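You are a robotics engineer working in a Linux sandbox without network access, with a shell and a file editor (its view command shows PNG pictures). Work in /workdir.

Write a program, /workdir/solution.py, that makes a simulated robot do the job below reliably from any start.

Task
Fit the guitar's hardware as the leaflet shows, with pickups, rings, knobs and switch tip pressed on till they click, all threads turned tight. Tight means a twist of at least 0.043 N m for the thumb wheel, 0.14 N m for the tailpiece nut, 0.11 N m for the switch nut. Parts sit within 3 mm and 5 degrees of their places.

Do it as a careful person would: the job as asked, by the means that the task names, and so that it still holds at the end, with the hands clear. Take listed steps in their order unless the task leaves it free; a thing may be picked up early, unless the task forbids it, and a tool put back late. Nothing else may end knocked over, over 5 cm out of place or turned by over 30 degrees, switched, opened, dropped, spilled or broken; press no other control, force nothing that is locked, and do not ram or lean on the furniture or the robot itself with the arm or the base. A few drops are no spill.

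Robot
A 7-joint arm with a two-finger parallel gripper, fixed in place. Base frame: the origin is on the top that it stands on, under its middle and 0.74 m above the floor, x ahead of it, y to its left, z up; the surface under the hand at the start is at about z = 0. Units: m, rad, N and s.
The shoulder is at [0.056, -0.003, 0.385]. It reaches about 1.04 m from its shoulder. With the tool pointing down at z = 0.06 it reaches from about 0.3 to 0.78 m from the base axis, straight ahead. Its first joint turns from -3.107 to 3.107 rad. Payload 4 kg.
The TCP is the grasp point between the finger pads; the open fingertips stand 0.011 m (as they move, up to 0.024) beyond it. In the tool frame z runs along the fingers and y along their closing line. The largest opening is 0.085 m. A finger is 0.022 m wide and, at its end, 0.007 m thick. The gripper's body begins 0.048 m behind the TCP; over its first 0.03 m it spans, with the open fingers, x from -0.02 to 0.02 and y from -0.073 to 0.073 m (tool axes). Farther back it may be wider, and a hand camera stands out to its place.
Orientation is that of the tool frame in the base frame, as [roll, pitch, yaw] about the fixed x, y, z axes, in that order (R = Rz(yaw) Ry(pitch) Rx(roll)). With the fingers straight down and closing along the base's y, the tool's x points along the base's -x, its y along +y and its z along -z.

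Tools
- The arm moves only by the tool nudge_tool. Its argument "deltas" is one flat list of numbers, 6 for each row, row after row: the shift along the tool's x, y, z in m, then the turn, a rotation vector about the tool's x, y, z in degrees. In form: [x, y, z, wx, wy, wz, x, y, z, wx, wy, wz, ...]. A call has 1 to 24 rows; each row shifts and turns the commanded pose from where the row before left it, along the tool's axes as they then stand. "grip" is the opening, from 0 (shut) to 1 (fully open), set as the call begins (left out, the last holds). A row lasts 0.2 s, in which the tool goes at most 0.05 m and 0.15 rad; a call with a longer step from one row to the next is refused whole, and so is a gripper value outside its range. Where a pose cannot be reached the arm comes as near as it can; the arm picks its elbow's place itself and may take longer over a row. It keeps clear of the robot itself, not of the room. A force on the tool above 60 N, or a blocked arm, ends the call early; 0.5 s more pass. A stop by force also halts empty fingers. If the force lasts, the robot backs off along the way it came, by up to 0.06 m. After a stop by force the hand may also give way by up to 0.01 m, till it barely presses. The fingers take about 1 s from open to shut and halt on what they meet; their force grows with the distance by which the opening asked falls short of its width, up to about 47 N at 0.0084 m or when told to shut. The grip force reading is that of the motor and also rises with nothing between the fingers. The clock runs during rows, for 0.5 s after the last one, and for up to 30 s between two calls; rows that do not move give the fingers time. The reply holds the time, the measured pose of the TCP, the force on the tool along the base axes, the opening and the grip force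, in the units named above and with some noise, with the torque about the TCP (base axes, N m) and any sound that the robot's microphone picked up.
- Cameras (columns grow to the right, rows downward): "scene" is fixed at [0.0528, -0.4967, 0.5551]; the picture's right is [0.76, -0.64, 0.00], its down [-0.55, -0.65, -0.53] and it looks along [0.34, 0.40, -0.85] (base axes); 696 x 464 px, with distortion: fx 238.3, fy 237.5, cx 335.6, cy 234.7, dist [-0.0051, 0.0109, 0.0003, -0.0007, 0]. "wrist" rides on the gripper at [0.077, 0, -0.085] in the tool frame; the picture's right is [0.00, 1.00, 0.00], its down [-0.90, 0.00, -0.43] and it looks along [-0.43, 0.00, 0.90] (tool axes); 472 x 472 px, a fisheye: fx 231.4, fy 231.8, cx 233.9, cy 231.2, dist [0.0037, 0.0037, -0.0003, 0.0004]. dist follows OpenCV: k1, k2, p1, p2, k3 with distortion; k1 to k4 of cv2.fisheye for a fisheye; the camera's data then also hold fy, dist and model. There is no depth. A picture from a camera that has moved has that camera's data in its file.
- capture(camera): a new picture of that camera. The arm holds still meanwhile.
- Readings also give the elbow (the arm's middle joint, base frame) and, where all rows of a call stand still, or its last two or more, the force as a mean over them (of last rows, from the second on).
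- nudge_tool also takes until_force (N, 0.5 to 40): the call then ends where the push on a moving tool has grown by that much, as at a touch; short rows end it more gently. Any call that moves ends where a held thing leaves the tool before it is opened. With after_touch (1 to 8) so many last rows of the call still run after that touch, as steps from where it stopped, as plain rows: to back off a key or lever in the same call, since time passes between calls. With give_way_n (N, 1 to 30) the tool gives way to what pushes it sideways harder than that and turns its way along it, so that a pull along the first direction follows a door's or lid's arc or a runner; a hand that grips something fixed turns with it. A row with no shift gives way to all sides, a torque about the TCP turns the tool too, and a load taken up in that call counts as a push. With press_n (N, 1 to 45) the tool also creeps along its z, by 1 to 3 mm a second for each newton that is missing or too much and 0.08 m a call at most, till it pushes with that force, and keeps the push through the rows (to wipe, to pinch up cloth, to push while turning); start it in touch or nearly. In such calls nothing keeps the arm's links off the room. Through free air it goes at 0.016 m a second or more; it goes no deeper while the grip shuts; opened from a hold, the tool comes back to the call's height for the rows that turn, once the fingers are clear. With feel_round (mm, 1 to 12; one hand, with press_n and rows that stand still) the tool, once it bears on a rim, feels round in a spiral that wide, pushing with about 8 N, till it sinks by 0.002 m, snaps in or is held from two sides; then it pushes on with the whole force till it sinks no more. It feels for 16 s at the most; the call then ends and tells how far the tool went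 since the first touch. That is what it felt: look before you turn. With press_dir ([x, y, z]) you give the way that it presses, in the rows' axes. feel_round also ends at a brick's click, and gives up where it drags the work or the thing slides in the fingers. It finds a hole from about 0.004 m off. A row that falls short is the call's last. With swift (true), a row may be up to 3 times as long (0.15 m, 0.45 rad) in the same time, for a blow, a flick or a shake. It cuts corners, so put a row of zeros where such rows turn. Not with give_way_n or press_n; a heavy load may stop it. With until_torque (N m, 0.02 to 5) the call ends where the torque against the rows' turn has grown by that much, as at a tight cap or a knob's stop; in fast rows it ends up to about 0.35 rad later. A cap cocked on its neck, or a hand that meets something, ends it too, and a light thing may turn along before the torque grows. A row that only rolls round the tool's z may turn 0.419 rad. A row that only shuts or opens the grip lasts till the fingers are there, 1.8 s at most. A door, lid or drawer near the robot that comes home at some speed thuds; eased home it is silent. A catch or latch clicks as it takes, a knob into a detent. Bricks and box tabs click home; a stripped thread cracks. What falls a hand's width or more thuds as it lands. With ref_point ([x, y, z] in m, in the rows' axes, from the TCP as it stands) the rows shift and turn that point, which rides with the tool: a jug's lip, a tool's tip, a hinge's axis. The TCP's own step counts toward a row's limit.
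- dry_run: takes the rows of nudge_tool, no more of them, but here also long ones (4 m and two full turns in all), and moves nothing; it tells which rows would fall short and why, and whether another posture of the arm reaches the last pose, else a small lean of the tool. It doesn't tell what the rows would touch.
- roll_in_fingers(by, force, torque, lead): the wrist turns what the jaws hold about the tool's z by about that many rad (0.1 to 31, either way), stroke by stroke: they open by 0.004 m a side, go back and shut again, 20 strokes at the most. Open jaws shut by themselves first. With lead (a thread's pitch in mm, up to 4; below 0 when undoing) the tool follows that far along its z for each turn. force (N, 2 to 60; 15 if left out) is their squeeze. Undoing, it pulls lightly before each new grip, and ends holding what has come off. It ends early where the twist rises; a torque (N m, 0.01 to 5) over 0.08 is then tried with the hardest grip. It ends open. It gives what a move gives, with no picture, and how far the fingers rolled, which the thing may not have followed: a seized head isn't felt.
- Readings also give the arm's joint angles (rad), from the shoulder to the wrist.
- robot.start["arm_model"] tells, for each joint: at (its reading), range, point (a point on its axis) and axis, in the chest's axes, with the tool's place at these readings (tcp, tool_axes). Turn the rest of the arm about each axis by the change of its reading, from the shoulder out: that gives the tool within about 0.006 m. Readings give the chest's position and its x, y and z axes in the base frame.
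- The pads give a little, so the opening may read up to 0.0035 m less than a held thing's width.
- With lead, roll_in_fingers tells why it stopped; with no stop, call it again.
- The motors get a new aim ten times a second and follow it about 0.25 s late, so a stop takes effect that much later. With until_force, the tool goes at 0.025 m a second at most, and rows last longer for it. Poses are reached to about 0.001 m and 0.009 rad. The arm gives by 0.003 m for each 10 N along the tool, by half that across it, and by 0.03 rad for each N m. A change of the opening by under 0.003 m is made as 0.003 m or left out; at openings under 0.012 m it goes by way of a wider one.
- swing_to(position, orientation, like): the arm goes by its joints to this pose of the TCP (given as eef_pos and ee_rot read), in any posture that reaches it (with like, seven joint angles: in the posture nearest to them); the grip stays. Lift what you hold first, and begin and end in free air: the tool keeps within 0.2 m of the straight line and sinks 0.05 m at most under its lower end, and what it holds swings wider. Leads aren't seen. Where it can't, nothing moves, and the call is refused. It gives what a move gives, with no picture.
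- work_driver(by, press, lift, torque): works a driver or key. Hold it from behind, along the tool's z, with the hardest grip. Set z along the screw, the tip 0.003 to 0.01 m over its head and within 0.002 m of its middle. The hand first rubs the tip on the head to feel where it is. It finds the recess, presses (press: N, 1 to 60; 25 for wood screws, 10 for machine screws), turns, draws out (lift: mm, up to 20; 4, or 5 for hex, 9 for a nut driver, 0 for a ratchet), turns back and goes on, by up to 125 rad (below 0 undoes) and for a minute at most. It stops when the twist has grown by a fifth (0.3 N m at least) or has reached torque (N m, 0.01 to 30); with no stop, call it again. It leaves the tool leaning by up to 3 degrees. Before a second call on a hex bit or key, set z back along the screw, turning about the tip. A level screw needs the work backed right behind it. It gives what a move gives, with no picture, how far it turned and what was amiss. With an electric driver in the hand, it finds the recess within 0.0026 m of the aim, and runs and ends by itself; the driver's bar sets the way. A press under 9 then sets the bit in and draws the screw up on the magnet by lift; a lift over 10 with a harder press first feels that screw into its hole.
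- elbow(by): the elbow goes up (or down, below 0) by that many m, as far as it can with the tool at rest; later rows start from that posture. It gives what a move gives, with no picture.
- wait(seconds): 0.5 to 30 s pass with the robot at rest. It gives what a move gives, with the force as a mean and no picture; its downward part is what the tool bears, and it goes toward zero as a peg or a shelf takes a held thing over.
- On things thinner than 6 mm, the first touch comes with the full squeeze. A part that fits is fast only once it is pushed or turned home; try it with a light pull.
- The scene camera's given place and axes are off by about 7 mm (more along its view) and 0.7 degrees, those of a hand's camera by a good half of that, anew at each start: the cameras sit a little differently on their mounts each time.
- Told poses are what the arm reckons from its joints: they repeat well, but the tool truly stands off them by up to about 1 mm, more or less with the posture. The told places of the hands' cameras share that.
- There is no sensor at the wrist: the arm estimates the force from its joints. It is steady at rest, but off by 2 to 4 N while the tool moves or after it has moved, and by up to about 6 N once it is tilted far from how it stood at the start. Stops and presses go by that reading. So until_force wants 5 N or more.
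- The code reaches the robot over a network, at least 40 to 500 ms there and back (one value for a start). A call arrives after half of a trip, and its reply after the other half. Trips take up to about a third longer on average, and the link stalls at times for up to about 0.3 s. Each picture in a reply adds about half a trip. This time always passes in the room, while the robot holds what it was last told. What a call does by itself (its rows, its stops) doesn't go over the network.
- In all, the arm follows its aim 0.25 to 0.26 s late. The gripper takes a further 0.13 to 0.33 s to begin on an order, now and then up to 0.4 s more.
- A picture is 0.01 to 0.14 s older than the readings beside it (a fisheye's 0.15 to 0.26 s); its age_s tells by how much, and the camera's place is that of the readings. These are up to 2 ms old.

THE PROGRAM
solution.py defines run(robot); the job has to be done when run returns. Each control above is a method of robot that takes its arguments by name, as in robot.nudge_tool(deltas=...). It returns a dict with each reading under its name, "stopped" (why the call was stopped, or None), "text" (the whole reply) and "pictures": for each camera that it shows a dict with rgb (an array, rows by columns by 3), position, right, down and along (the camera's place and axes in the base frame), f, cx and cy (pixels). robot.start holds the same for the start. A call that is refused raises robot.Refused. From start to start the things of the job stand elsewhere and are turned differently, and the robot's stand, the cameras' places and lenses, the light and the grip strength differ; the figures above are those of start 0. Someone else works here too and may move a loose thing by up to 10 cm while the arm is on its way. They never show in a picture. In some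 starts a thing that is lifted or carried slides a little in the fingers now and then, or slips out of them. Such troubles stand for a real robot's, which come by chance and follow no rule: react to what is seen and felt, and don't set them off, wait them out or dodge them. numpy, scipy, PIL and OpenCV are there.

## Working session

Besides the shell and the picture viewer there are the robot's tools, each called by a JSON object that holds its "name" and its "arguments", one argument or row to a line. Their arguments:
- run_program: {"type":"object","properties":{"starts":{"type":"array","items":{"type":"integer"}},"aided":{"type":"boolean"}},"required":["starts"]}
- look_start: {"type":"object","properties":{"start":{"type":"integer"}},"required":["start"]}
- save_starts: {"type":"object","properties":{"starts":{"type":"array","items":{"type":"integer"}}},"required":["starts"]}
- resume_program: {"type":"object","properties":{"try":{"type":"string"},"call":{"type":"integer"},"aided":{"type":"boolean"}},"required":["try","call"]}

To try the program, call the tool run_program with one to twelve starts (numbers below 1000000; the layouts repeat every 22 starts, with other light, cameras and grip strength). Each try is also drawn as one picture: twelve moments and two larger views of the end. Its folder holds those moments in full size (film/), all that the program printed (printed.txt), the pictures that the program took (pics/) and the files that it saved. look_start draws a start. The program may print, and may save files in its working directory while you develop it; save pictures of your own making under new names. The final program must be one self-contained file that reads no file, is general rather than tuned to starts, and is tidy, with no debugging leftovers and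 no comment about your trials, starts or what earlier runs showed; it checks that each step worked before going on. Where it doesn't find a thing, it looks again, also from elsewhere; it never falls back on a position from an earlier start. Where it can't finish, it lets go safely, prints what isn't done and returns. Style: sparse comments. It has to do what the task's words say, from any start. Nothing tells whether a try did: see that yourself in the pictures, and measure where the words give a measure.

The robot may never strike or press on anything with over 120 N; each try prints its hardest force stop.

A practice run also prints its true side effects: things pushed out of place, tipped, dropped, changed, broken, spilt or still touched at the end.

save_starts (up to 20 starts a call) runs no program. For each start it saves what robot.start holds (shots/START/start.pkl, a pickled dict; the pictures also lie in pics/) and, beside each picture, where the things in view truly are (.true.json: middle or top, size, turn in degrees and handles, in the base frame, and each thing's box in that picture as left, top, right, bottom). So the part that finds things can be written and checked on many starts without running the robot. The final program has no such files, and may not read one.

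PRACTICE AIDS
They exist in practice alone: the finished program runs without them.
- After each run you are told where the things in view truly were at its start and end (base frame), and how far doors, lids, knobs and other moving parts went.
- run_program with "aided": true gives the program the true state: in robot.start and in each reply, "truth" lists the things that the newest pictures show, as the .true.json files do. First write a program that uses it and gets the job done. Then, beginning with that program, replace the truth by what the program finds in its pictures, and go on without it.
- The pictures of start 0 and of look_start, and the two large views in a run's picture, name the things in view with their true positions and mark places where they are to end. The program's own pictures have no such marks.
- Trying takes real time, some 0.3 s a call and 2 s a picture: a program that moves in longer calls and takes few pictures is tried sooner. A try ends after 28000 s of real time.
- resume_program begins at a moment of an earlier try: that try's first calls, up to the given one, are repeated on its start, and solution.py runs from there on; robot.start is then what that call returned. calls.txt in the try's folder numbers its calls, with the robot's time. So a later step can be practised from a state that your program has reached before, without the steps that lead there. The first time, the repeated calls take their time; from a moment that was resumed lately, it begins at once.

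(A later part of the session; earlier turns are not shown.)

```bash
cd /workdir && cat src/a_base.py src/b_arm.py src/c_view.py src/d_guitar.py
```

```text
"""Fits the hardware of an electric guitar. Lengths are in mm, angles in rad."""
import math
from collections import namedtuple
from copy import copy
from dataclasses import dataclass, replace
from functools import cached_property, lru_cache
from itertools import product, takewhile

import cv2
import numpy as np
from scipy import ndimage
from scipy.interpolate import CubicSpline
from scipy.optimize import least_squares
from scipy.spatial.transform import Rotation

PI = math.pi
UP = np.array([0.0, 0.0, 1.0])
FLIP = np.diag([-1.0, 1.0, -1.0])


class Trouble(Exception):
    """A step did not go as planned."""


class Refusal(Trouble):
    """A move was not begun."""


class Impasse(Trouble):
    """Trying again is of no use."""


def first(items):
    return items[0]


def vec(*values):
    return np.array(values, float)


def wrap(angle, period=2 * PI):
    return (angle + period / 2) % period - period / 2


def rotation(vector):
    return cv2.Rodrigues(np.array(vector, float))[0]


def rotvec(matrix):
    return Rotation.from_matrix(matrix).as_rotvec()


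def angle_between(axes, other):
    return math.acos(np.clip(((axes * other).sum() - 1) / 2, -1, 1))


def spin(yaw):
    c, s = math.cos(yaw), math.sin(yaw)
    return np.array([[c, -s, 0], [s, c, 0], [0, 0, 1.0]])


def heading(yaw):
    return vec(math.cos(yaw), math.sin(yaw), 0)


def bearing(direction):
    return math.atan2(direction[1], direction[0])


def at_height(point, z):
    return vec(point[0], point[1], z)


def apart(a, b):
    return math.hypot(a[0] - b[0], a[1] - b[1])


def pointing(yaw, lean=0.0):
    """Tool axes. Yaw runs from the camera to the fingers; a lean lowers the camera."""
    return spin(yaw) @ rotation([0, -lean, 0]) @ FLIP


def attitude(axes):
    """The yaw and the lean of tool axes."""
    return bearing(axes[:, 1]) - PI / 2, math.atan2(-axes[2, 0], -axes[2, 2])


def overhang(opening):
    """How far the fingertips stand beyond the TCP."""
    return math.sqrt(57.15 ** 2 - (opening / 2 - 5.5) ** 2) - 32.9
class Chain:
    """The arm's kinematics."""

    def __init__(self, start):
        model, chest = start["arm_model"], np.array(start["chest axes"]).T
        origin = np.array(start["chest position"])
        self.at, self.limits = np.array(model["at"]), np.array(model["range"])
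        self.points = (np.array(model["point"]) @ chest.T + origin) * 1000
        self.axes = np.array(model["axis"]) @ chest.T
        self.axes /= np.linalg.norm(self.axes, axis=1, keepdims=True)
        self.tcp = (chest @ np.array(model["tcp"]) + origin) * 1000
        self.tool = rotation(rotvec(chest @ np.array(model["tool_axes"]).T))
        self.shoulder = at_height(self.points[0], self.points[1][2])
        self.hand = np.linalg.norm(self.tcp - self.points[5])

    def forward(self, joints):
        turn, shift, points, axes = np.eye(3), np.zeros(3), [], []
        for point, axis, angle in zip(self.points, self.axes, joints - self.at):
            points.append(turn @ point + shift)
            axes.append(turn @ axis)
            step = rotation(axes[-1] * angle)
            turn, shift = step @ turn, step @ (shift - points[-1]) + points[-1]
        return turn @ self.tcp + shift, turn @ self.tool, np.array(points), np.array(axes)

    def polar(self, tcp, axes):
        """The wrist's radius and bearing about the first joint, and the hand's angles."""
        wrist = tcp - self.hand * axes[:, 2] - self.shoulder
        yaw, lean = attitude(axes)
        return vec(math.hypot(*wrist[:2]), bearing(wrist), tcp[2], wrap(yaw - bearing(wrist) - PI), lean)

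    def from_polar(self, radius, azimuth, z, roll, lean):
        axes = pointing(roll + azimuth + PI, lean)
        return at_height(self.shoulder + radius * heading(azimuth) + self.hand * axes[:, 2], z), axes

    def span(self, tcp, axes):
        return np.linalg.norm(tcp - self.hand * axes[:, 2] - self.shoulder)

    def posture(self, tcp, axes):
        """Joint angles with the elbow up, or None if the pose is not well within reach."""
        if not 250 < self.span(tcp, axes) < 710:
            return None
        _, azimuth, _, roll, _ = self.polar(tcp, axes)
        joints = vec(azimuth, 0.3, 0, 1.9, 0, 0.95, roll)
        for _ in range(30):
            place, turn, points, hinges = self.forward(joints)
            error = np.r_[tcp - place, 300 * rotvec(axes @ turn.T)]
            if np.linalg.norm(error) < 0.5:
                room = np.minimum(joints - self.limits[:, 0], self.limits[:, 1] - joints)
                fine = (room > [0.3, 0.1, 0, 0.01, 1.5, 0.1, 0.15]).all() and joints[5] > 0.2
                return joints if fine and abs(roll) < 2.9 else None
            jacobian = np.r_[np.cross(hinges, place - points).T, 300 * hinges.T]
            jacobian[:, 2] = 0
            step = jacobian.T @ np.linalg.solve(jacobian @ jacobian.T + 10 * np.eye(6), error)
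            joints = joints + step * min(1, 0.5 / np.abs(step).max())
        return None


class Arm:
    """Moves the tool to poses in the base frame and keeps its latest readings."""

    STILL = [0.0] * 6

    def __init__(self, robot):
        self.robot, self.chain = robot, Chain(robot.start)
        self.mount, self.gains, self.clicked = np.zeros(6), np.ones(3), False
        self.read(robot.start)

    def read(self, reply, keep_aim=False):
        self.text, self.stopped = reply.get("text", ""), reply.get("stopped")
        self.tcp = np.array(reply["eef_pos"]) * 1000
        self.axes = Rotation.from_euler("xyz", reply["ee_rot"]).as_matrix()
        self.opening, self.force = reply["opening"] * 1000, np.array(reply["contact_force"])
        self.joints, self.squeeze = np.array(reply["joint angles"]), reply["finger_force"]
        self.clicked |= any(sound in self.text for sound in ("snap", "click"))
        if not keep_aim:
            self.aim = self.tcp, self.axes

    def call(self, name, keep_aim=False, **arguments):
        try:
            self.read(getattr(self.robot, name)(**arguments), keep_aim)
        except self.robot.Refused as refusal:
            raise Refusal(f"{name} was refused: {refusal}") from None

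    def send(self, rows, **options):
        self.call("nudge_tool", deltas=[float(value) for row in rows for value in row], **options)

    def is_at(self, tcp, axes, reach=4.0, turn=0.04):
        return np.linalg.norm(self.tcp - tcp) < reach and angle_between(self.axes, axes) < turn

    def rows(self, goal, goal_axes, step):
        (tcp, axes), rows = self.aim, []
        turn = rotvec(axes.T @ goal_axes)
        count = math.ceil(max(1, np.linalg.norm(goal - tcp) / step, np.linalg.norm(turn) / 0.145))
        for _ in range(min(count, 22)):
            rows.append([*(axes.T @ (goal - self.aim[0]) / count / 1000), *np.degrees(turn / count)])
            tcp, axes = tcp + (goal - self.aim[0]) / count, axes @ rotation(turn / count)
        return rows, (tcp, axes), count <= 22

    def move(self, tcp, axes=None, step=45, rest=0, slack=4.0, **options):
        """A straight move. Returns False if it ended at a touch that was asked for."""
        axes, last = self.aim[1] if axes is None else axes, False
        while not last:
            rows, end, last = self.rows(tcp, axes, step)
            self.send(rows + [self.STILL] * rest, **options)
            if self.stopped and "until_force" in options:
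                return False
            if self.stopped or not self.is_at(*end, slack, slack / 100):
                raise Trouble(f"the hand fell short ({self.stopped})")
            self.aim = end
        return True

    def swing(self, tcp, axes, joints):
        orientation = Rotation.from_matrix(axes).as_euler("xyz")
        self.call("swing_to", position=(tcp / 1000).tolist(), orientation=orientation.tolist(),
                  like=joints.tolist())
        if self.stopped or not self.is_at(tcp, axes):
            raise Trouble(f"the swing fell short ({self.stopped})")
        self.aim = tcp, axes

    def settle(self, tcp, axes):
        """Goes to a pose and takes out what the joints' friction leaves."""
        self.move(tcp, axes, step=20, rest=2)
        for _ in range(4):
            if self.force[2] > 7 or (apart(self.tcp, tcp) < 0.5 and self.is_at(tcp, axes, 0.9, 0.01)):
                break
            self.aim = self.tcp, self.axes
            self.move(tcp, axes, rest=2)
        self.aim = self.tcp, self.axes

    def lower(self, z, step=2.0):
        """Goes straight down to this height, or until the hand meets something."""
        return self.move(at_height(self.aim[0], z), step=step, slack=6, until_force=6)

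    def lift(self, height):
        """Goes straight up, whatever the hand was last told."""
        goal = self.tcp[2] + height
        for _ in range(3):
            self.aim = self.tcp, self.axes
            self.send(self.rows(at_height(self.tcp, goal), self.axes, 8)[0])
            if not self.stopped:
                break

    def push(self, force, **options):
        self.send([self.STILL] * 4, press_n=force, press_dir=(-self.axes[2]).tolist(), **options)

    def grip(self, opening):
        aim = self.aim
        self.send([self.STILL], grip=float(np.clip(opening / 85, 0, 1)))
        self.aim = aim

    def look(self):
        self.call("wait", keep_aim=True, seconds=0.5)
        picture = self.robot.capture(camera="wrist")["pictures"]["wrist"]
        return View(picture, self.opening, self.mount, self.gains)
def edge_field(rgb):
    """Edges as unit vectors at twice their normals' angles, fading where they are faint."""
    dx, dy = (cv2.Scharr(rgb, -1, *order) / 32 for order in ((1, 0), (0, 1)))
    energy = (dx * dx + dy * dy).mean(2)
    scale = 2 * cv2.GaussianBlur(energy, None, 1.5) + 3 * np.median(energy[energy > 0.01]) + 4
    field = np.dstack([(dx * dx - dy * dy).mean(2), 2 * (dx * dy).mean(2)]) / scale[..., None]
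    return field / np.sqrt(np.linalg.norm(field, axis=2, keepdims=True) + 0.1)


class View:
    """A picture of the hand's fisheye camera; mount corrects the camera's told pose."""

    def __init__(self, picture, opening, mount, gains):
        self.rgb, self.opening = np.asarray(picture["rgb"], np.float32) * np.float32(gains), opening
        self.told = (np.array(picture["position"]) * 1000,
                     np.array([picture["right"], picture["down"], picture["along"]], float))
        self.focal = vec(picture["f"], picture.get("fy", picture["f"]))
        self.centre = vec(picture["cx"], picture["cy"])
        self.bend = np.r_[np.array(picture["dist"], float)[3::-1], 1]
        self.remount(mount)

    @cached_property
    def edges(self):
        field = edge_field(self.rgb)
        return cv2.GaussianBlur(field, None, 1.3), field

    def remount(self, mount):
        place, axes = self.told
        self.place, self.axes = place + axes.T @ mount[:3], rotation(mount[3:] / 1000) @ axes

    def pixels(self, points):
        local = (points - self.place) @ self.axes.T
        radius = np.hypot(local[..., 0], local[..., 1]) + 1e-9
        angle = np.arctan2(radius, local[..., 2])
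        scale = angle * np.polyval(self.bend, angle ** 2) / radius
        return local[..., :2] * scale[..., None] * self.focal + self.centre

    def rays(self, pixels):
        flat = (pixels - self.centre) / self.focal
        radius = angle = np.linalg.norm(flat, axis=-1, keepdims=True) + 1e-9
        for _ in range(3):
            angle = radius / np.polyval(self.bend, angle ** 2)
        return np.concatenate([flat / radius * np.sin(angle), np.cos(angle)], -1) @ self.axes

    def ground(self, pixels, z):
        rays = self.rays(pixels)
        return self.place + rays * (z - self.place[2]) / rays[..., 2:]

    def shows(self, pixels):
        """Which pixels lie in the lens circle and clear of the fingers."""
        x, y = pixels[..., 0] - self.centre[0], pixels[..., 1] - self.centre[1]
        between = (np.abs(x) < self.opening - 35) & (y < 100)
        return (np.hypot(x, y) < 226) & ((y < 15) | between)

    def sample(self, pixels, layer=None):
        layer = self.rgb if layer is None else layer
        return cv2.remap(layer, pixels.astype(np.float32), None, cv2.INTER_LINEAR)

    def plan(self, points):
        """The colours at a grid of points, and which of them are in view."""
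        pixels = self.pixels(points)
        return self.sample(pixels), self.shows(pixels)


def grid(centre, half, step, z=0.0):
    x, y = np.meshgrid(*(np.arange(-half, half + step / 2, step) + c for c in centre[:2]))
    return np.dstack([x, y, np.full_like(x, z)])


def blueness(rgb):
    return (rgb[..., 2] - rgb[..., 0]) / (rgb[..., 2] + rgb[..., 0] + 10)


def white_balance(views):
    """Gains that make the table, the commonest dull colour, a neutral mid grey."""
    colours = np.concatenate([rgb[shown] for rgb, shown in
                              (view.plan(grid(view.place, 350, 7.0)) for view in views)])
    colours = colours[(colours.min(1) > 60) & (colours.max(1) < 230) & (np.abs(blueness(colours)) < 0.15)]
    grey = np.median(colours, 0)
    for _ in range(3):
        grey = np.median(colours[np.abs(blueness(colours) - blueness(grey)) < 0.04], 0)
    return np.float32(125 / grey)
# The guitar's own frame: origin in the neck cavity, x across the body, y toward the tail.
TOP = 43.2
OUTLINE = vec((-36, -69), (-74, -71), (-104, -54), (-112, -13), (-106, 26), (-111, 62), (-128, 99),
              (-140, 136), (-149, 174), (-148, 211), (-139, 248), (-112, 279), (-79, 296), (-42, 303),
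              (1, 303), (38, 299), (74, 290), (109, 268), (133, 240), (145, 201), (143, 166), (132, 127),
              (116, 93), (107, 56), (108, 14), (119, -21), (125, -57), (107, -94), (71, -99), (34, -83))
EDGE_RADIUS = 4.0
PIVOT = 190.0  # where along the guitar it turns when its neck is pushed
CAVITY, CAVITIES = (71.5, 39.5), (0.0, 96.0)


def rectangle(length, width):
    return vec((-1, -1), (1, -1), (1, 1), (-1, 1)) * [length / 2, width / 2]


def spot_guitar(views):
    """The rough pose (x, y, yaw) of the blue body, or None."""
    step, points = 5.0, grid((250, 0), 900, 5.0, TOP)
    votes = np.full(points.shape[:2], -2, np.float32)
    for view in views:
        rgb, shown = view.plan(points)
        votes = np.maximum(votes, np.where(shown, np.clip((blueness(rgb) - 0.11) / 0.08, -1, 1), -2))
    votes[votes < -1] = 0
    best = 0.0, None
    for yaw in np.radians(np.arange(0, 360, 3)):
        def cells(shape):
            return np.round((shape @ spin(yaw)[:2, :2].T / step + 70) * 16).astype(np.int32)
        body = cv2.fillPoly(np.zeros((141, 141), np.uint8), [cells(OUTLINE)], 1, shift=4)
        pattern = 2.0 * body - cv2.dilate(body, np.ones((11, 11)))
        for y in CAVITIES:
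            cv2.fillPoly(pattern, [cells(rectangle(*CAVITY) + [0, y])], -4, shift=4)
        match = cv2.filter2D(votes, -1, pattern / np.abs(pattern).sum(), borderType=cv2.BORDER_CONSTANT)
        _, score, _, (column, row) = cv2.minMaxLoc(match)
        best = max(best, (score, (*points[row, column, :2], wrap(yaw))), key=first)
    return vec(*best[1]) if best[0] > 0.55 else None


def placed(pose, points):
    """Points of a frame at pose (x, y, yaw), in the base frame."""
    return points @ spin(pose[2]).T + [pose[0], pose[1], 0]


def unplaced(pose, points):
    return (points - at_height(pose, 0)) @ spin(pose[2])


def cavity_rims(cavities):
    """Points on the cavities' rims, with normals that point into the blue."""
    length, width = CAVITY
    rows = []
    for y in cavities:
        for s in (-1, 1):
            rows += [(t * length, y + s * width / 2, TOP, 0, s, 0) for t in np.linspace(-0.4, 0.4, 11)]
            rows += [(s * length / 2, y + t * width, TOP, s, 0, 0) for t in np.linspace(-0.35, 0.35, 7)]
    return np.hsplit(np.array(rows).reshape(-1, 6), 2)


def blue_edges(view, points, normals, reach):
    """Where the blue begins near each point: indices, pixels and normals in the picture."""
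    pixels = view.pixels(points)
    along = view.pixels(points + np.cross(normals, UP)) - pixels
    across = along[:, ::-1] * [1, -1] / np.linalg.norm(along, axis=1, keepdims=True)
    across *= np.sign(((view.pixels(points + normals) - pixels) * across).sum(1))[:, None]
    offsets = np.arange(-reach - 3, reach + 3.1, 0.5)
    rgb = view.sample(pixels[:, None] + offsets[:, None] * across[:, None])
    blue = rgb[..., 2] - rgb[..., 0]
    level = ndimage.uniform_filter1d(np.maximum(blue, 0), 4, axis=1)
    best = np.argmax(level[:, 9:-3] - 1.5 * level[:, 3:-9], axis=1) + 6
    window = np.take_along_axis(blue, best[:, None] + np.arange(-6, 7), 1)
    low, high = window[:, :2].mean(1), window[:, -2:].mean(1)
    share = (window[:, 1:-1] - low[:, None]) / np.maximum(high - low, 1)[:, None]
    found = pixels + (offsets[best] + 2.75 - share.sum(1) / 2)[:, None] * across
    good = np.flatnonzero((high > 22) & (low < 0.35 * high) & view.shows(found) & (rgb.max((1, 2)) < 250))
    return good, found[good], across[good]


class Guitar:
    """Keeps track of the guitar's pose (x, y, yaw) by the edges of its blue top."""

    def __init__(self, pose):
        self.pose, self.cavities = pose, list(CAVITIES)
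        curve = CubicSpline(np.arange(len(OUTLINE)), np.c_[OUTLINE, np.full(len(OUTLINE), TOP)])
        steps = np.arange(0.5, len(OUTLINE) - 1.5, 0.2)
        self.edge, self.inward = curve(steps), np.cross(curve(steps, 1), UP)
        self.inward /= np.linalg.norm(self.inward, axis=1, keepdims=True)

    def place(self, x, y, z=TOP):
        return placed(self.pose, vec(x, y, z))

    def local(self, points):
        return unplaced(self.pose, points)

    def skyline(self, view):
        """The rounded edge as this view sees it from over the body: indices and points."""
        sight = self.local(view.place) - self.edge
        angle = np.arctan2((sight * self.inward).sum(1), sight[:, 2])
        seen = np.flatnonzero((angle > 0.1) & (angle < 0.75))
        return seen, (self.edge + self.inward * EDGE_RADIUS * np.tan(angle / 2)[:, None])[seen]

    def fit(self, views, mount=None, reaches=(12, 5, 2)):
        """Refines the pose, and the camera's mount if given. Returns the share of edges that agree."""
        share = 0.0
        for reach in reaches:
            sightings, expected = [], 0
            for view in views:
                points, normals = cavity_rims(self.cavities)
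                if mount is None:
                    seen, skyline = self.skyline(view)
                    points, normals = np.r_[points, skyline], np.r_[normals, self.inward[seen]]
                expected += view.shows(view.pixels(placed(self.pose, points))).sum()
                good, pixels, across = blue_edges(view, placed(self.pose, points),
                                                  normals @ spin(self.pose[2]).T, reach)
                sightings.append((view, points[good], pixels, across))
            if sum(len(sighting[1]) for sighting in sightings) < 30:
                return 0.0

            def misses(state):
                for view in views if mount is not None else ():
                    view.remount(state[3:])
                return np.concatenate([((view.pixels(placed(state, points)) - pixels) * across).sum(1)
                                       for view, points, pixels, across in sightings])

            state = self.pose if mount is None else np.r_[self.pose, mount]
            state = least_squares(misses, state, loss="soft_l1", f_scale=0.3, x_scale="jac").x
            self.pose, share = state[:3], (np.abs(misses(state)) < 0.8).sum() / expected
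            if mount is not None:
                mount[:] = state[3:]
        return share

    def trace_edge(self, views):
        """Moves the stored edge onto the one that is seen."""
        shifts = [[] for _ in self.edge]
        for view in views:
            seen, skyline = self.skyline(view)
            good, pixels, _ = blue_edges(view, placed(self.pose, skyline),
                                         self.inward[seen] @ spin(self.pose[2]).T, 4)
            for index, gap in zip(seen[good], self.local(view.ground(pixels, TOP)) - skyline[good]):
                shifts[index].append(gap @ self.inward[index])
        self.edge += self.inward * vec(*(np.median(shift) if shift else 0 for shift in shifts))[:, None]
```

```bash
cd /workdir && cat src/e_parts.py src/f_room.py
```

```text
PAD = 11.0  # half of a finger's width


@dataclass(frozen=True)
class Kind:
    """A kind of part. Catch, rest and home are heights of its underside over the guitar's top."""

    name: str
    size: tuple
    hold: float  # the fingertips' height over its underside
    catch: float  # where it stops if it misses its seat
    rest: float
    home: float
    straddle: float = 0.0  # the opening at which the fingertips meet its top
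    thread: float = 0.0  # rad from rest to home
    twist: float = 0.0  # N m, with a margin
    squeeze: float = 9.0
    two_faced: bool = False  # looks the same upside down

    @property
    def round(self):
        return self.size[0] == self.size[1]

    @property
    def engaged(self):
        return max(self.rest, self.catch - 3)

    @property
    def clicks(self):
        return self.home < self.rest and not self.thread


WHEEL = Kind("thumb wheel", (19, 19, 6), -2.3, 22, 6.8, 3.8, straddle=10, thread=25, twist=0.1, two_faced=True)
TAILPIECE = Kind("tailpiece", (18, 102, 12), 3, 19.5, -0.2, -0.2, two_faced=True)
CAP = Kind("tailpiece nut", (20, 20, 13), 1.5, 19.5, 17.3, 12.3, thread=37.5, twist=0.2)
BRIDGE = Kind("bridge", (14, 88, 12), 2, 22, 9.8, 9.8)
SILVER_PICKUP = Kind("silver pickup", (38, 70, 26), 16, 0, -12.2, -13.8)
BLACK_PICKUP = replace(SILVER_PICKUP, name="black pickup")
RING = Kind("pickup ring", (47, 90, 8), 4, 12, 0.8, -0.2, straddle=75, squeeze=3.5, two_faced=True)
PLATE = Kind("switch plate", (36, 36, 4), -1, 12, -0.2, -0.2, straddle=17, two_faced=True)
SWITCH_NUT = Kind("switch nut", (21, 21, 8), 1.5, 27.5, 13.8, 3.8, straddle=15, thread=37.5, twist=0.17,
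                  two_faced=True)
TIP = Kind("switch tip", (12, 12, 19), 4, 27.5, 19, 18)
GOLD_KNOB = Kind("gold knob", (25, 25, 16), 3, 12.5, 2.8, 1.8)
BLACK_KNOB = replace(GOLD_KNOB, name="black knob")
RAIL = Kind("parts rail", (45, 200, 8), 0, 0, 0, 0)

# The leaflet's steps, with their places in the guitar's frame.
Job = namedtuple("Job", "kind x y")
JOBS = [Job(WHEEL, 37, 150), Job(WHEEL, -37, 150), Job(TAILPIECE, 0, 202),
        Job(CAP, 41, 202), Job(CAP, -41, 202), Job(BRIDGE, 0, 150),
        Job(SILVER_PICKUP, 0, 0), Job(BLACK_PICKUP, 0, 96), Job(RING, 0, 0), Job(RING, 0, 96),
        Job(PLATE, 80, -48), Job(SWITCH_NUT, 80, -48), Job(TIP, 80, -48),
        Job(GOLD_KNOB, -88, 82), Job(GOLD_KNOB, -107.5, 138),
        Job(BLACK_KNOB, -114, 196), Job(BLACK_KNOB, -92, 252)]


def prism(place, yaw, size, top, corner=0.0, bottom=-50.0, run=0.0):
    """An upright solid with rounded corners; its -x face recedes by run for each mm of height."""
    return place[0], place[1], yaw, size[0] / 2, size[1] / 2, corner, bottom, top, run


def cylinder(place, diameter, top):
    return prism(place, 0, (diameter, diameter), top, diameter / 2)


@dataclass(eq=False)
class Part:
    """The axes run across it, along it, and to the side that is up when it is fitted."""

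    kind: Kind
    centre: np.ndarray
    axes: np.ndarray
    score: float = 1.0
    tumbled: bool = False  # it may lie any way up

    @property
    def tilt(self):
        return math.acos(np.clip(self.axes[2, 2], -1, 1))

    @property
    def upright(self):
        return self.tilt < 0.1

    @property
    def flat(self):
        return abs(self.axes[2, 2]) > 0.995

    def extent(self, direction):
        """Half of its size along a direction."""
        shares = np.abs(direction @ self.axes) * self.kind.size / 2
        return math.hypot(*shares[:2]) + shares[2] if self.kind.round else shares.sum()

    @property
    def bottom(self):
        return self.centre[2] - self.extent(UP)

    def corners(self):
        return self.centre + vec(*product((-0.5, 0, 0.5), repeat=3)) * self.kind.size @ self.axes.T

    def solid(self):
        yaw = bearing(self.axes[:, 2 if self.kind.round else int(abs(self.axes[2, 1]) < 0.9)])
        size = 2 * self.extent(heading(yaw)), 2 * self.extent(heading(yaw + PI / 2))
        corner = min(size) / 2 if self.kind.round and self.flat else 0
        return prism(self.centre, yaw, size, self.centre[2] + self.extent(UP), corner)

    def settled(self, support):
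        """How it would come to rest on a level support."""
        down, size = -self.axes[2], vec(*self.kind.size)
        faces = np.diag(np.where(down < 0, -1.0, 1.0))
        if self.kind.round:
            faces[:2] = heading(bearing(down)), np.zeros(3)
        normal, foot = self.axes @ faces[np.argmax(faces @ down / size)], self.axes @ (size / 2 @ faces)
        turn = rotation(heading(bearing(normal) + PI / 2) * math.acos(np.clip(-normal[2], -1, 1)))
        part = replace(self, axes=turn @ self.axes)
        part.centre = at_height(self.centre + foot - turn @ foot, support + part.extent(UP))
        return part


def seated(job, guitar, height, yaw=PI / 2):
    """The job's part on the guitar with its underside at this height."""
    centre = guitar.place(job.x, job.y, TOP + height + job.kind.size[2] / 2)
    return Part(job.kind, centre, spin(guitar.pose[2] + yaw))


class Grasp(namedtuple("Grasp", "offset turn width")):
    """A part's centre and axes in the tool's frame, and the width between the fingers."""

    @classmethod
    def of(cls, part, tcp, axes, width):
        return cls(axes.T @ (part.centre - tcp), axes.T @ part.axes, width)

    def pose(self, part):
        axes = part.axes @ self.turn.T
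        return part.centre - axes @ self.offset, axes


def grip_pose(point, axes, width, low):
    """The tool's pose that grips a width at a point with the fingers' lowest corner at height low."""
    lean, drop = attitude(axes)[1], min(point[2] - low, 10)
    inset = min(PAD, max(drop, 1) / (2 * abs(math.sin(lean)) + 1e-9))
    depth = (drop - inset * abs(math.sin(lean))) / math.cos(lean)
    return point - axes @ vec(math.copysign(PAD - inset, lean), 0, overhang(width) - depth), axes


def handles(part, odd):
    """How the fingers may close on a part: cost, directions, point, width, and the part as they turn it."""
    kind, (across, along, up) = part.kind, part.axes.T
    if kind.round and part.flat:
        yield 0, [heading(yaw) for yaw in np.arange(24) * PI / 12], part.centre, kind.size[0], part
        return
    lines = [(0, heading(bearing(up) + PI / 2) if kind.round else across, kind.size[0], 0, 0)]
    if odd and not kind.round:
        lines += [(0, along, kind.size[1], 0, 0), (0, up, kind.size[2], 0, 0)]
        lines += [(cost, across, kind.size[0], sign * offset, sign * skew)
                  for cost, offset, skew in ((2, 22, 0), (3, kind.size[1] / 2 - 5, 0), (3, 0, 0.4)) for sign in (1, -1)]
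    for (cost, axis, width, offset, skew), sign in product(lines, (1, -1)):
        if abs(axis[2]) < 0.6 and width < 75:
            turn = spin(skew) @ rotation(heading(bearing(axis) + PI / 2) * math.asin(axis[2]))
            yield cost, [sign * turn @ axis], part.centre + offset * along, width, replace(part, axes=turn @ part.axes)
CAMERA = vec(77, 0, -85)
STAND_UP = (193, 420, 265)  # the leaflet and the plan, each on its sloping stand


def block(x, y, z, step, margin):
    """Rows of (x, y, z, margin) on the faces of a box."""
    lines = [np.linspace(*ends, math.ceil(abs(ends[1] - ends[0]) / step) + 1) for ends in (x, y, z)]
    points = np.stack(np.meshgrid(*lines), -1).reshape(-1, 3)
    points = points[(points[..., None] == vec(x, y, z)).any((1, 2))]
    return np.c_[points, np.full(len(points), margin)]


@lru_cache(None)
def hand_shape(opening):
    """The gripper, its camera and the wrist as points with margins, in the tool's frame."""
    y, tip = opening / 2, overhang(opening)
    half = np.vstack([block((-PAD, PAD), (y, y + 7), (tip - 10, tip), 3.7, 0),
                      block((-PAD, PAD), (y, y + 11.5), (tip - 22, tip - 16), 5.5, 0),
                      block((-PAD, PAD), (y, y + 15), (tip - 38, tip - 28), 7.5, 0.5),
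                      block((-13, 13), (y + 3, y + 31), (tip - 58, tip - 46), 9, 2),
                      block((-18, 18), (y + 1, y + 12), (-60, tip - 40), 9, 2),
                      block((-18, 18), (12, max(60, y + 28)), (-87, -58), 12, 3),
                      block((-28, 28), (0, 40), (-140, -65), 14, 4),
                      block((42, 100), (0, 20), (-120, -72), 14, 4),
                      block((-62, -40), (0, 20), (-145, -95), 20, 5),
                      block((45, 80), (0, 42), (-195, -160), 20, 6)])
    wrist = [(0, 0, z, 49) for z in range(-345, -150, 30)]
    return np.vstack([half, half * [1, -1, 1, 1], wrist])


def gaps(points, solids):
    """The level distance from each point to each solid's side, below zero within it."""
    x, y, yaw, half_x, half_y, corner, _, _, run = solids.T
    dx, dy = points[:, :1] - x, points[:, 1:2] - y
    along, across = dx * np.cos(yaw) + dy * np.sin(yaw), dy * np.cos(yaw) - dx * np.sin(yaw)
    along = np.maximum(along, run * points[:, 2:3] - along) - half_x + corner
    across = np.abs(across) - half_y + corner
    return (np.hypot(np.maximum(along, 0), np.maximum(across, 0))
            + np.minimum(np.maximum(along, across), 0) - corner)


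def hand_points(tcp, axes, opening, load=None):
    """The hand's points at a pose, each lowered by its margin, and their margins."""
    shape = hand_shape(round(opening))
    shape = shape if load is None else np.vstack([shape, load])
    return tcp + shape[:, :3] @ axes.T - (shape[:, 3:] + 0.4) * UP, shape[:, 3]


def clearance(solids, tcp, axes, opening, load=None):
    """The least level gap, up to 15 mm, between the hand and whatever stands as high as it."""
    points, margins = hand_points(tcp, axes, opening, load)
    if points[:, 2].min() < 0:
        return -1.0
    solids = solids[solids[:, 7] > points[:, 2].min()]
    solids = solids[gaps(at_height(tcp, 0)[None], solids)[0] < 140 + 350 * math.hypot(*axes[:2, 2])]
    level = points[:, 2:] < solids[:, 7]
    low = level.any(1)
    return np.where(level[low], gaps(points[low], solids) - margins[low, None], 15).min(initial=15)


def way_out(part, solids):
    """The lift and then the shift, or None, that bring a part out from under anything."""
    corners = part.corners()
    roofs = solids[(solids[:, 6] > part.centre[2]) & (gaps(corners, solids).min(0) < 3)]
    lift = min(32, roofs[:, 6].min(initial=999) - corners[:, 2].max() - 5)
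    solids = solids[solids[:, 7] > part.bottom + lift - 2]
    for distance in (0, 12, 24, 40):
        shifts = [distance * heading(side) for side in np.arange(12) * PI / 6]
        room, shift = max(((gaps(corners + shift, solids).min(), shift) for shift in shifts), key=first)
        if room > 3:
            return lift, shift
    return lift, None


def set_downs(kind, grasp):
    """The costs, leans and heights of its centre at which to let a held part go, those that right it first."""
    options = []
    for lean in np.arange(-1.05, 0.86, 0.05):
        part = Part(kind, np.zeros(3), pointing(0, lean) @ grasp.turn)
        rest, height = part.settled(0), part.extent(UP)
        fall = max(0, 0.1 - height - hand_points(*grasp.pose(part), grasp.width)[0][:, 2].min())
        cost = 12 * (1 - rest.axes[2, 2]) + 10 * angle_between(part.axes, rest.axes) + abs(lean) + fall ** 2 / 10
        options.append((cost, lean, height + fall))
    return sorted(options)


def hidden(solids, eye, points):
    """Which points a solid hides from the eye."""
    blocked = np.zeros(len(points), bool)
    if len(points):
        middle = points.mean(0)
        way = middle + np.linspace(0, 1, 8)[:, None] * (eye - middle)
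        solids = solids[gaps(way, solids).min(0) < np.linalg.norm(points - middle, axis=1).max() + 25]
    for z in np.geomspace(12, eye[2], 24):
        cut = solids[(solids[:, 6] <= z) & (z <= solids[:, 7])]
        if len(cut):
            share = (z - points[:, 2:]) / (eye[2] - points[:, 2:])
            blocked |= (share[:, 0] > 0) & (gaps(points + share * (eye - points), cut) < 0).any(1)
    return blocked


class Room:
    """What stands on the table, as far as it is known. The table's frame is where the guitar lay at first."""

    def __init__(self, shoulder):
        self.guitar, self.frame, self.rail, self.stand_ups, self.walls = None, None, None, [], []
        self.loose, self.doubts, self.fitted = [], [], []
        self.mount = [prism((15, 45), 0, (215, 350), 101, bottom=70), cylinder((0, 0), 230, 70),
                      cylinder(shoulder, 110, 450), cylinder((-58, 172), 70, 1500)]

    def place(self, x, y, z=0.0):
        return placed(self.frame, vec(x, y, z))

    def on_guitar(self, x, y, size, top, corner=0.0, bottom=-50.0):
        return prism(self.guitar.place(x, y), self.guitar.pose[2], size, top, corner, bottom)

    def neck(self):
        shaft = [self.on_guitar(0, -85.5 - 109 * i, (55 - 2.7 * i, 109), 55.5, bottom=32) for i in range(4)]
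        return shaft + [self.on_guitar(0, -533, (124, 140), 59, bottom=24)]

    def body(self):
        """The body as blocks round its cavities."""
        blocks = [(-2, 210, (298, 188), 75), (78, -40, (100, 122), 25), (0, 48, (150, 56), 0), (0, -46, (150, 52), 0),
                  (-75, 60, (78, 266), 20), (75, 60, (78, 266), 20), (-90, 150, (96, 140), 35), (86, 150, (96, 140), 35)]
        return ([self.on_guitar(x, y, size, TOP, corner) for x, y, size, corner in blocks]
                + [self.on_guitar(0, 60, (220, 260), TOP + SILVER_PICKUP.home, 25)])

    def screens(self):
        """The large solids, which may hide a part."""
        return np.array(self.mount + self.stand_ups + self.neck() + self.body())

    def fitted_parts(self):
        return [seated(job, self.guitar, job.kind.home) for job in self.fitted]

    def shelves(self):
        """The solids that a part may lie on."""
        solids = [prism(self.place(0, 110), self.frame[2], (335, 455), 3)] + self.body() + self.neck()
        if self.rail is not None:
            solids += [self.rail.solid()]
            solids += [cylinder(self.rail.centre + y * self.rail.axes[:, 1], 13, 16) for y in (-75, -25, 25, 75)]
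        return solids + [part.solid() for part in self.fitted_parts()]

    def supports(self, place):
        """The heights at which a part at this place may lie, from low to high."""
        solids = np.array(self.shelves())
        depths = -gaps(at_height(place, 0)[None], solids)[0]
        floor = solids[(depths > 12) & (solids[:, 6] < 0), 7].max(initial=0)
        return sorted({floor, *solids[(depths > -4) & (solids[:, 7] > floor), 7]})

    def solids(self, without=None):
        solids = self.mount + self.walls + self.stand_ups
        if self.guitar is not None:
            solids += self.shelves() + [part.solid() for part in self.loose if part is not without]
            solids += [cylinder(self.guitar.place(job.x, job.y), 6, TOP + job.kind.catch)
                       for job in JOBS if job.kind.round and job.kind is not PLATE]
        return np.array(solids)

    def turned(self, turn):
        """The room as it would be with the guitar turned by this much from how it lay at first."""
        room = copy(self)
        room.guitar = copy(self.guitar)
        pivot, yaw = self.guitar.place(0, PIVOT), self.frame[2] + turn
        room.guitar.pose = vec(*(pivot - PIVOT * heading(yaw + PI / 2))[:2], yaw)
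        return room

    def is_lookalike(self, part):
        """Whether what seems a part is rather a picture on the leaflet or a tuner."""
        solids = self.stand_ups + self.neck()[-1:] * (part.kind in (CAP, SWITCH_NUT))
        return gaps(at_height(part.centre, 0)[None], np.array(solids)).min() < 3

    def is_crowded(self):
        """Whether the guitar comes too near to another thing on the table."""
        others = np.array(self.mount + self.stand_ups + [
            part.solid() for part in self.loose + [self.rail] if part and part.bottom < 30])
        rim = [(x, y, 0) for x, y in OUTLINE] + list(product((-28, 28), range(-460, -80, 15), [29]))
        rim = placed(self.guitar.pose, vec(*rim, *product((-62, 0, 62), range(-600, -460, 15), [22])))
        return ((gaps(rim, others) < 5) & (rim[:, 2:] < others[:, 7])).any()
```

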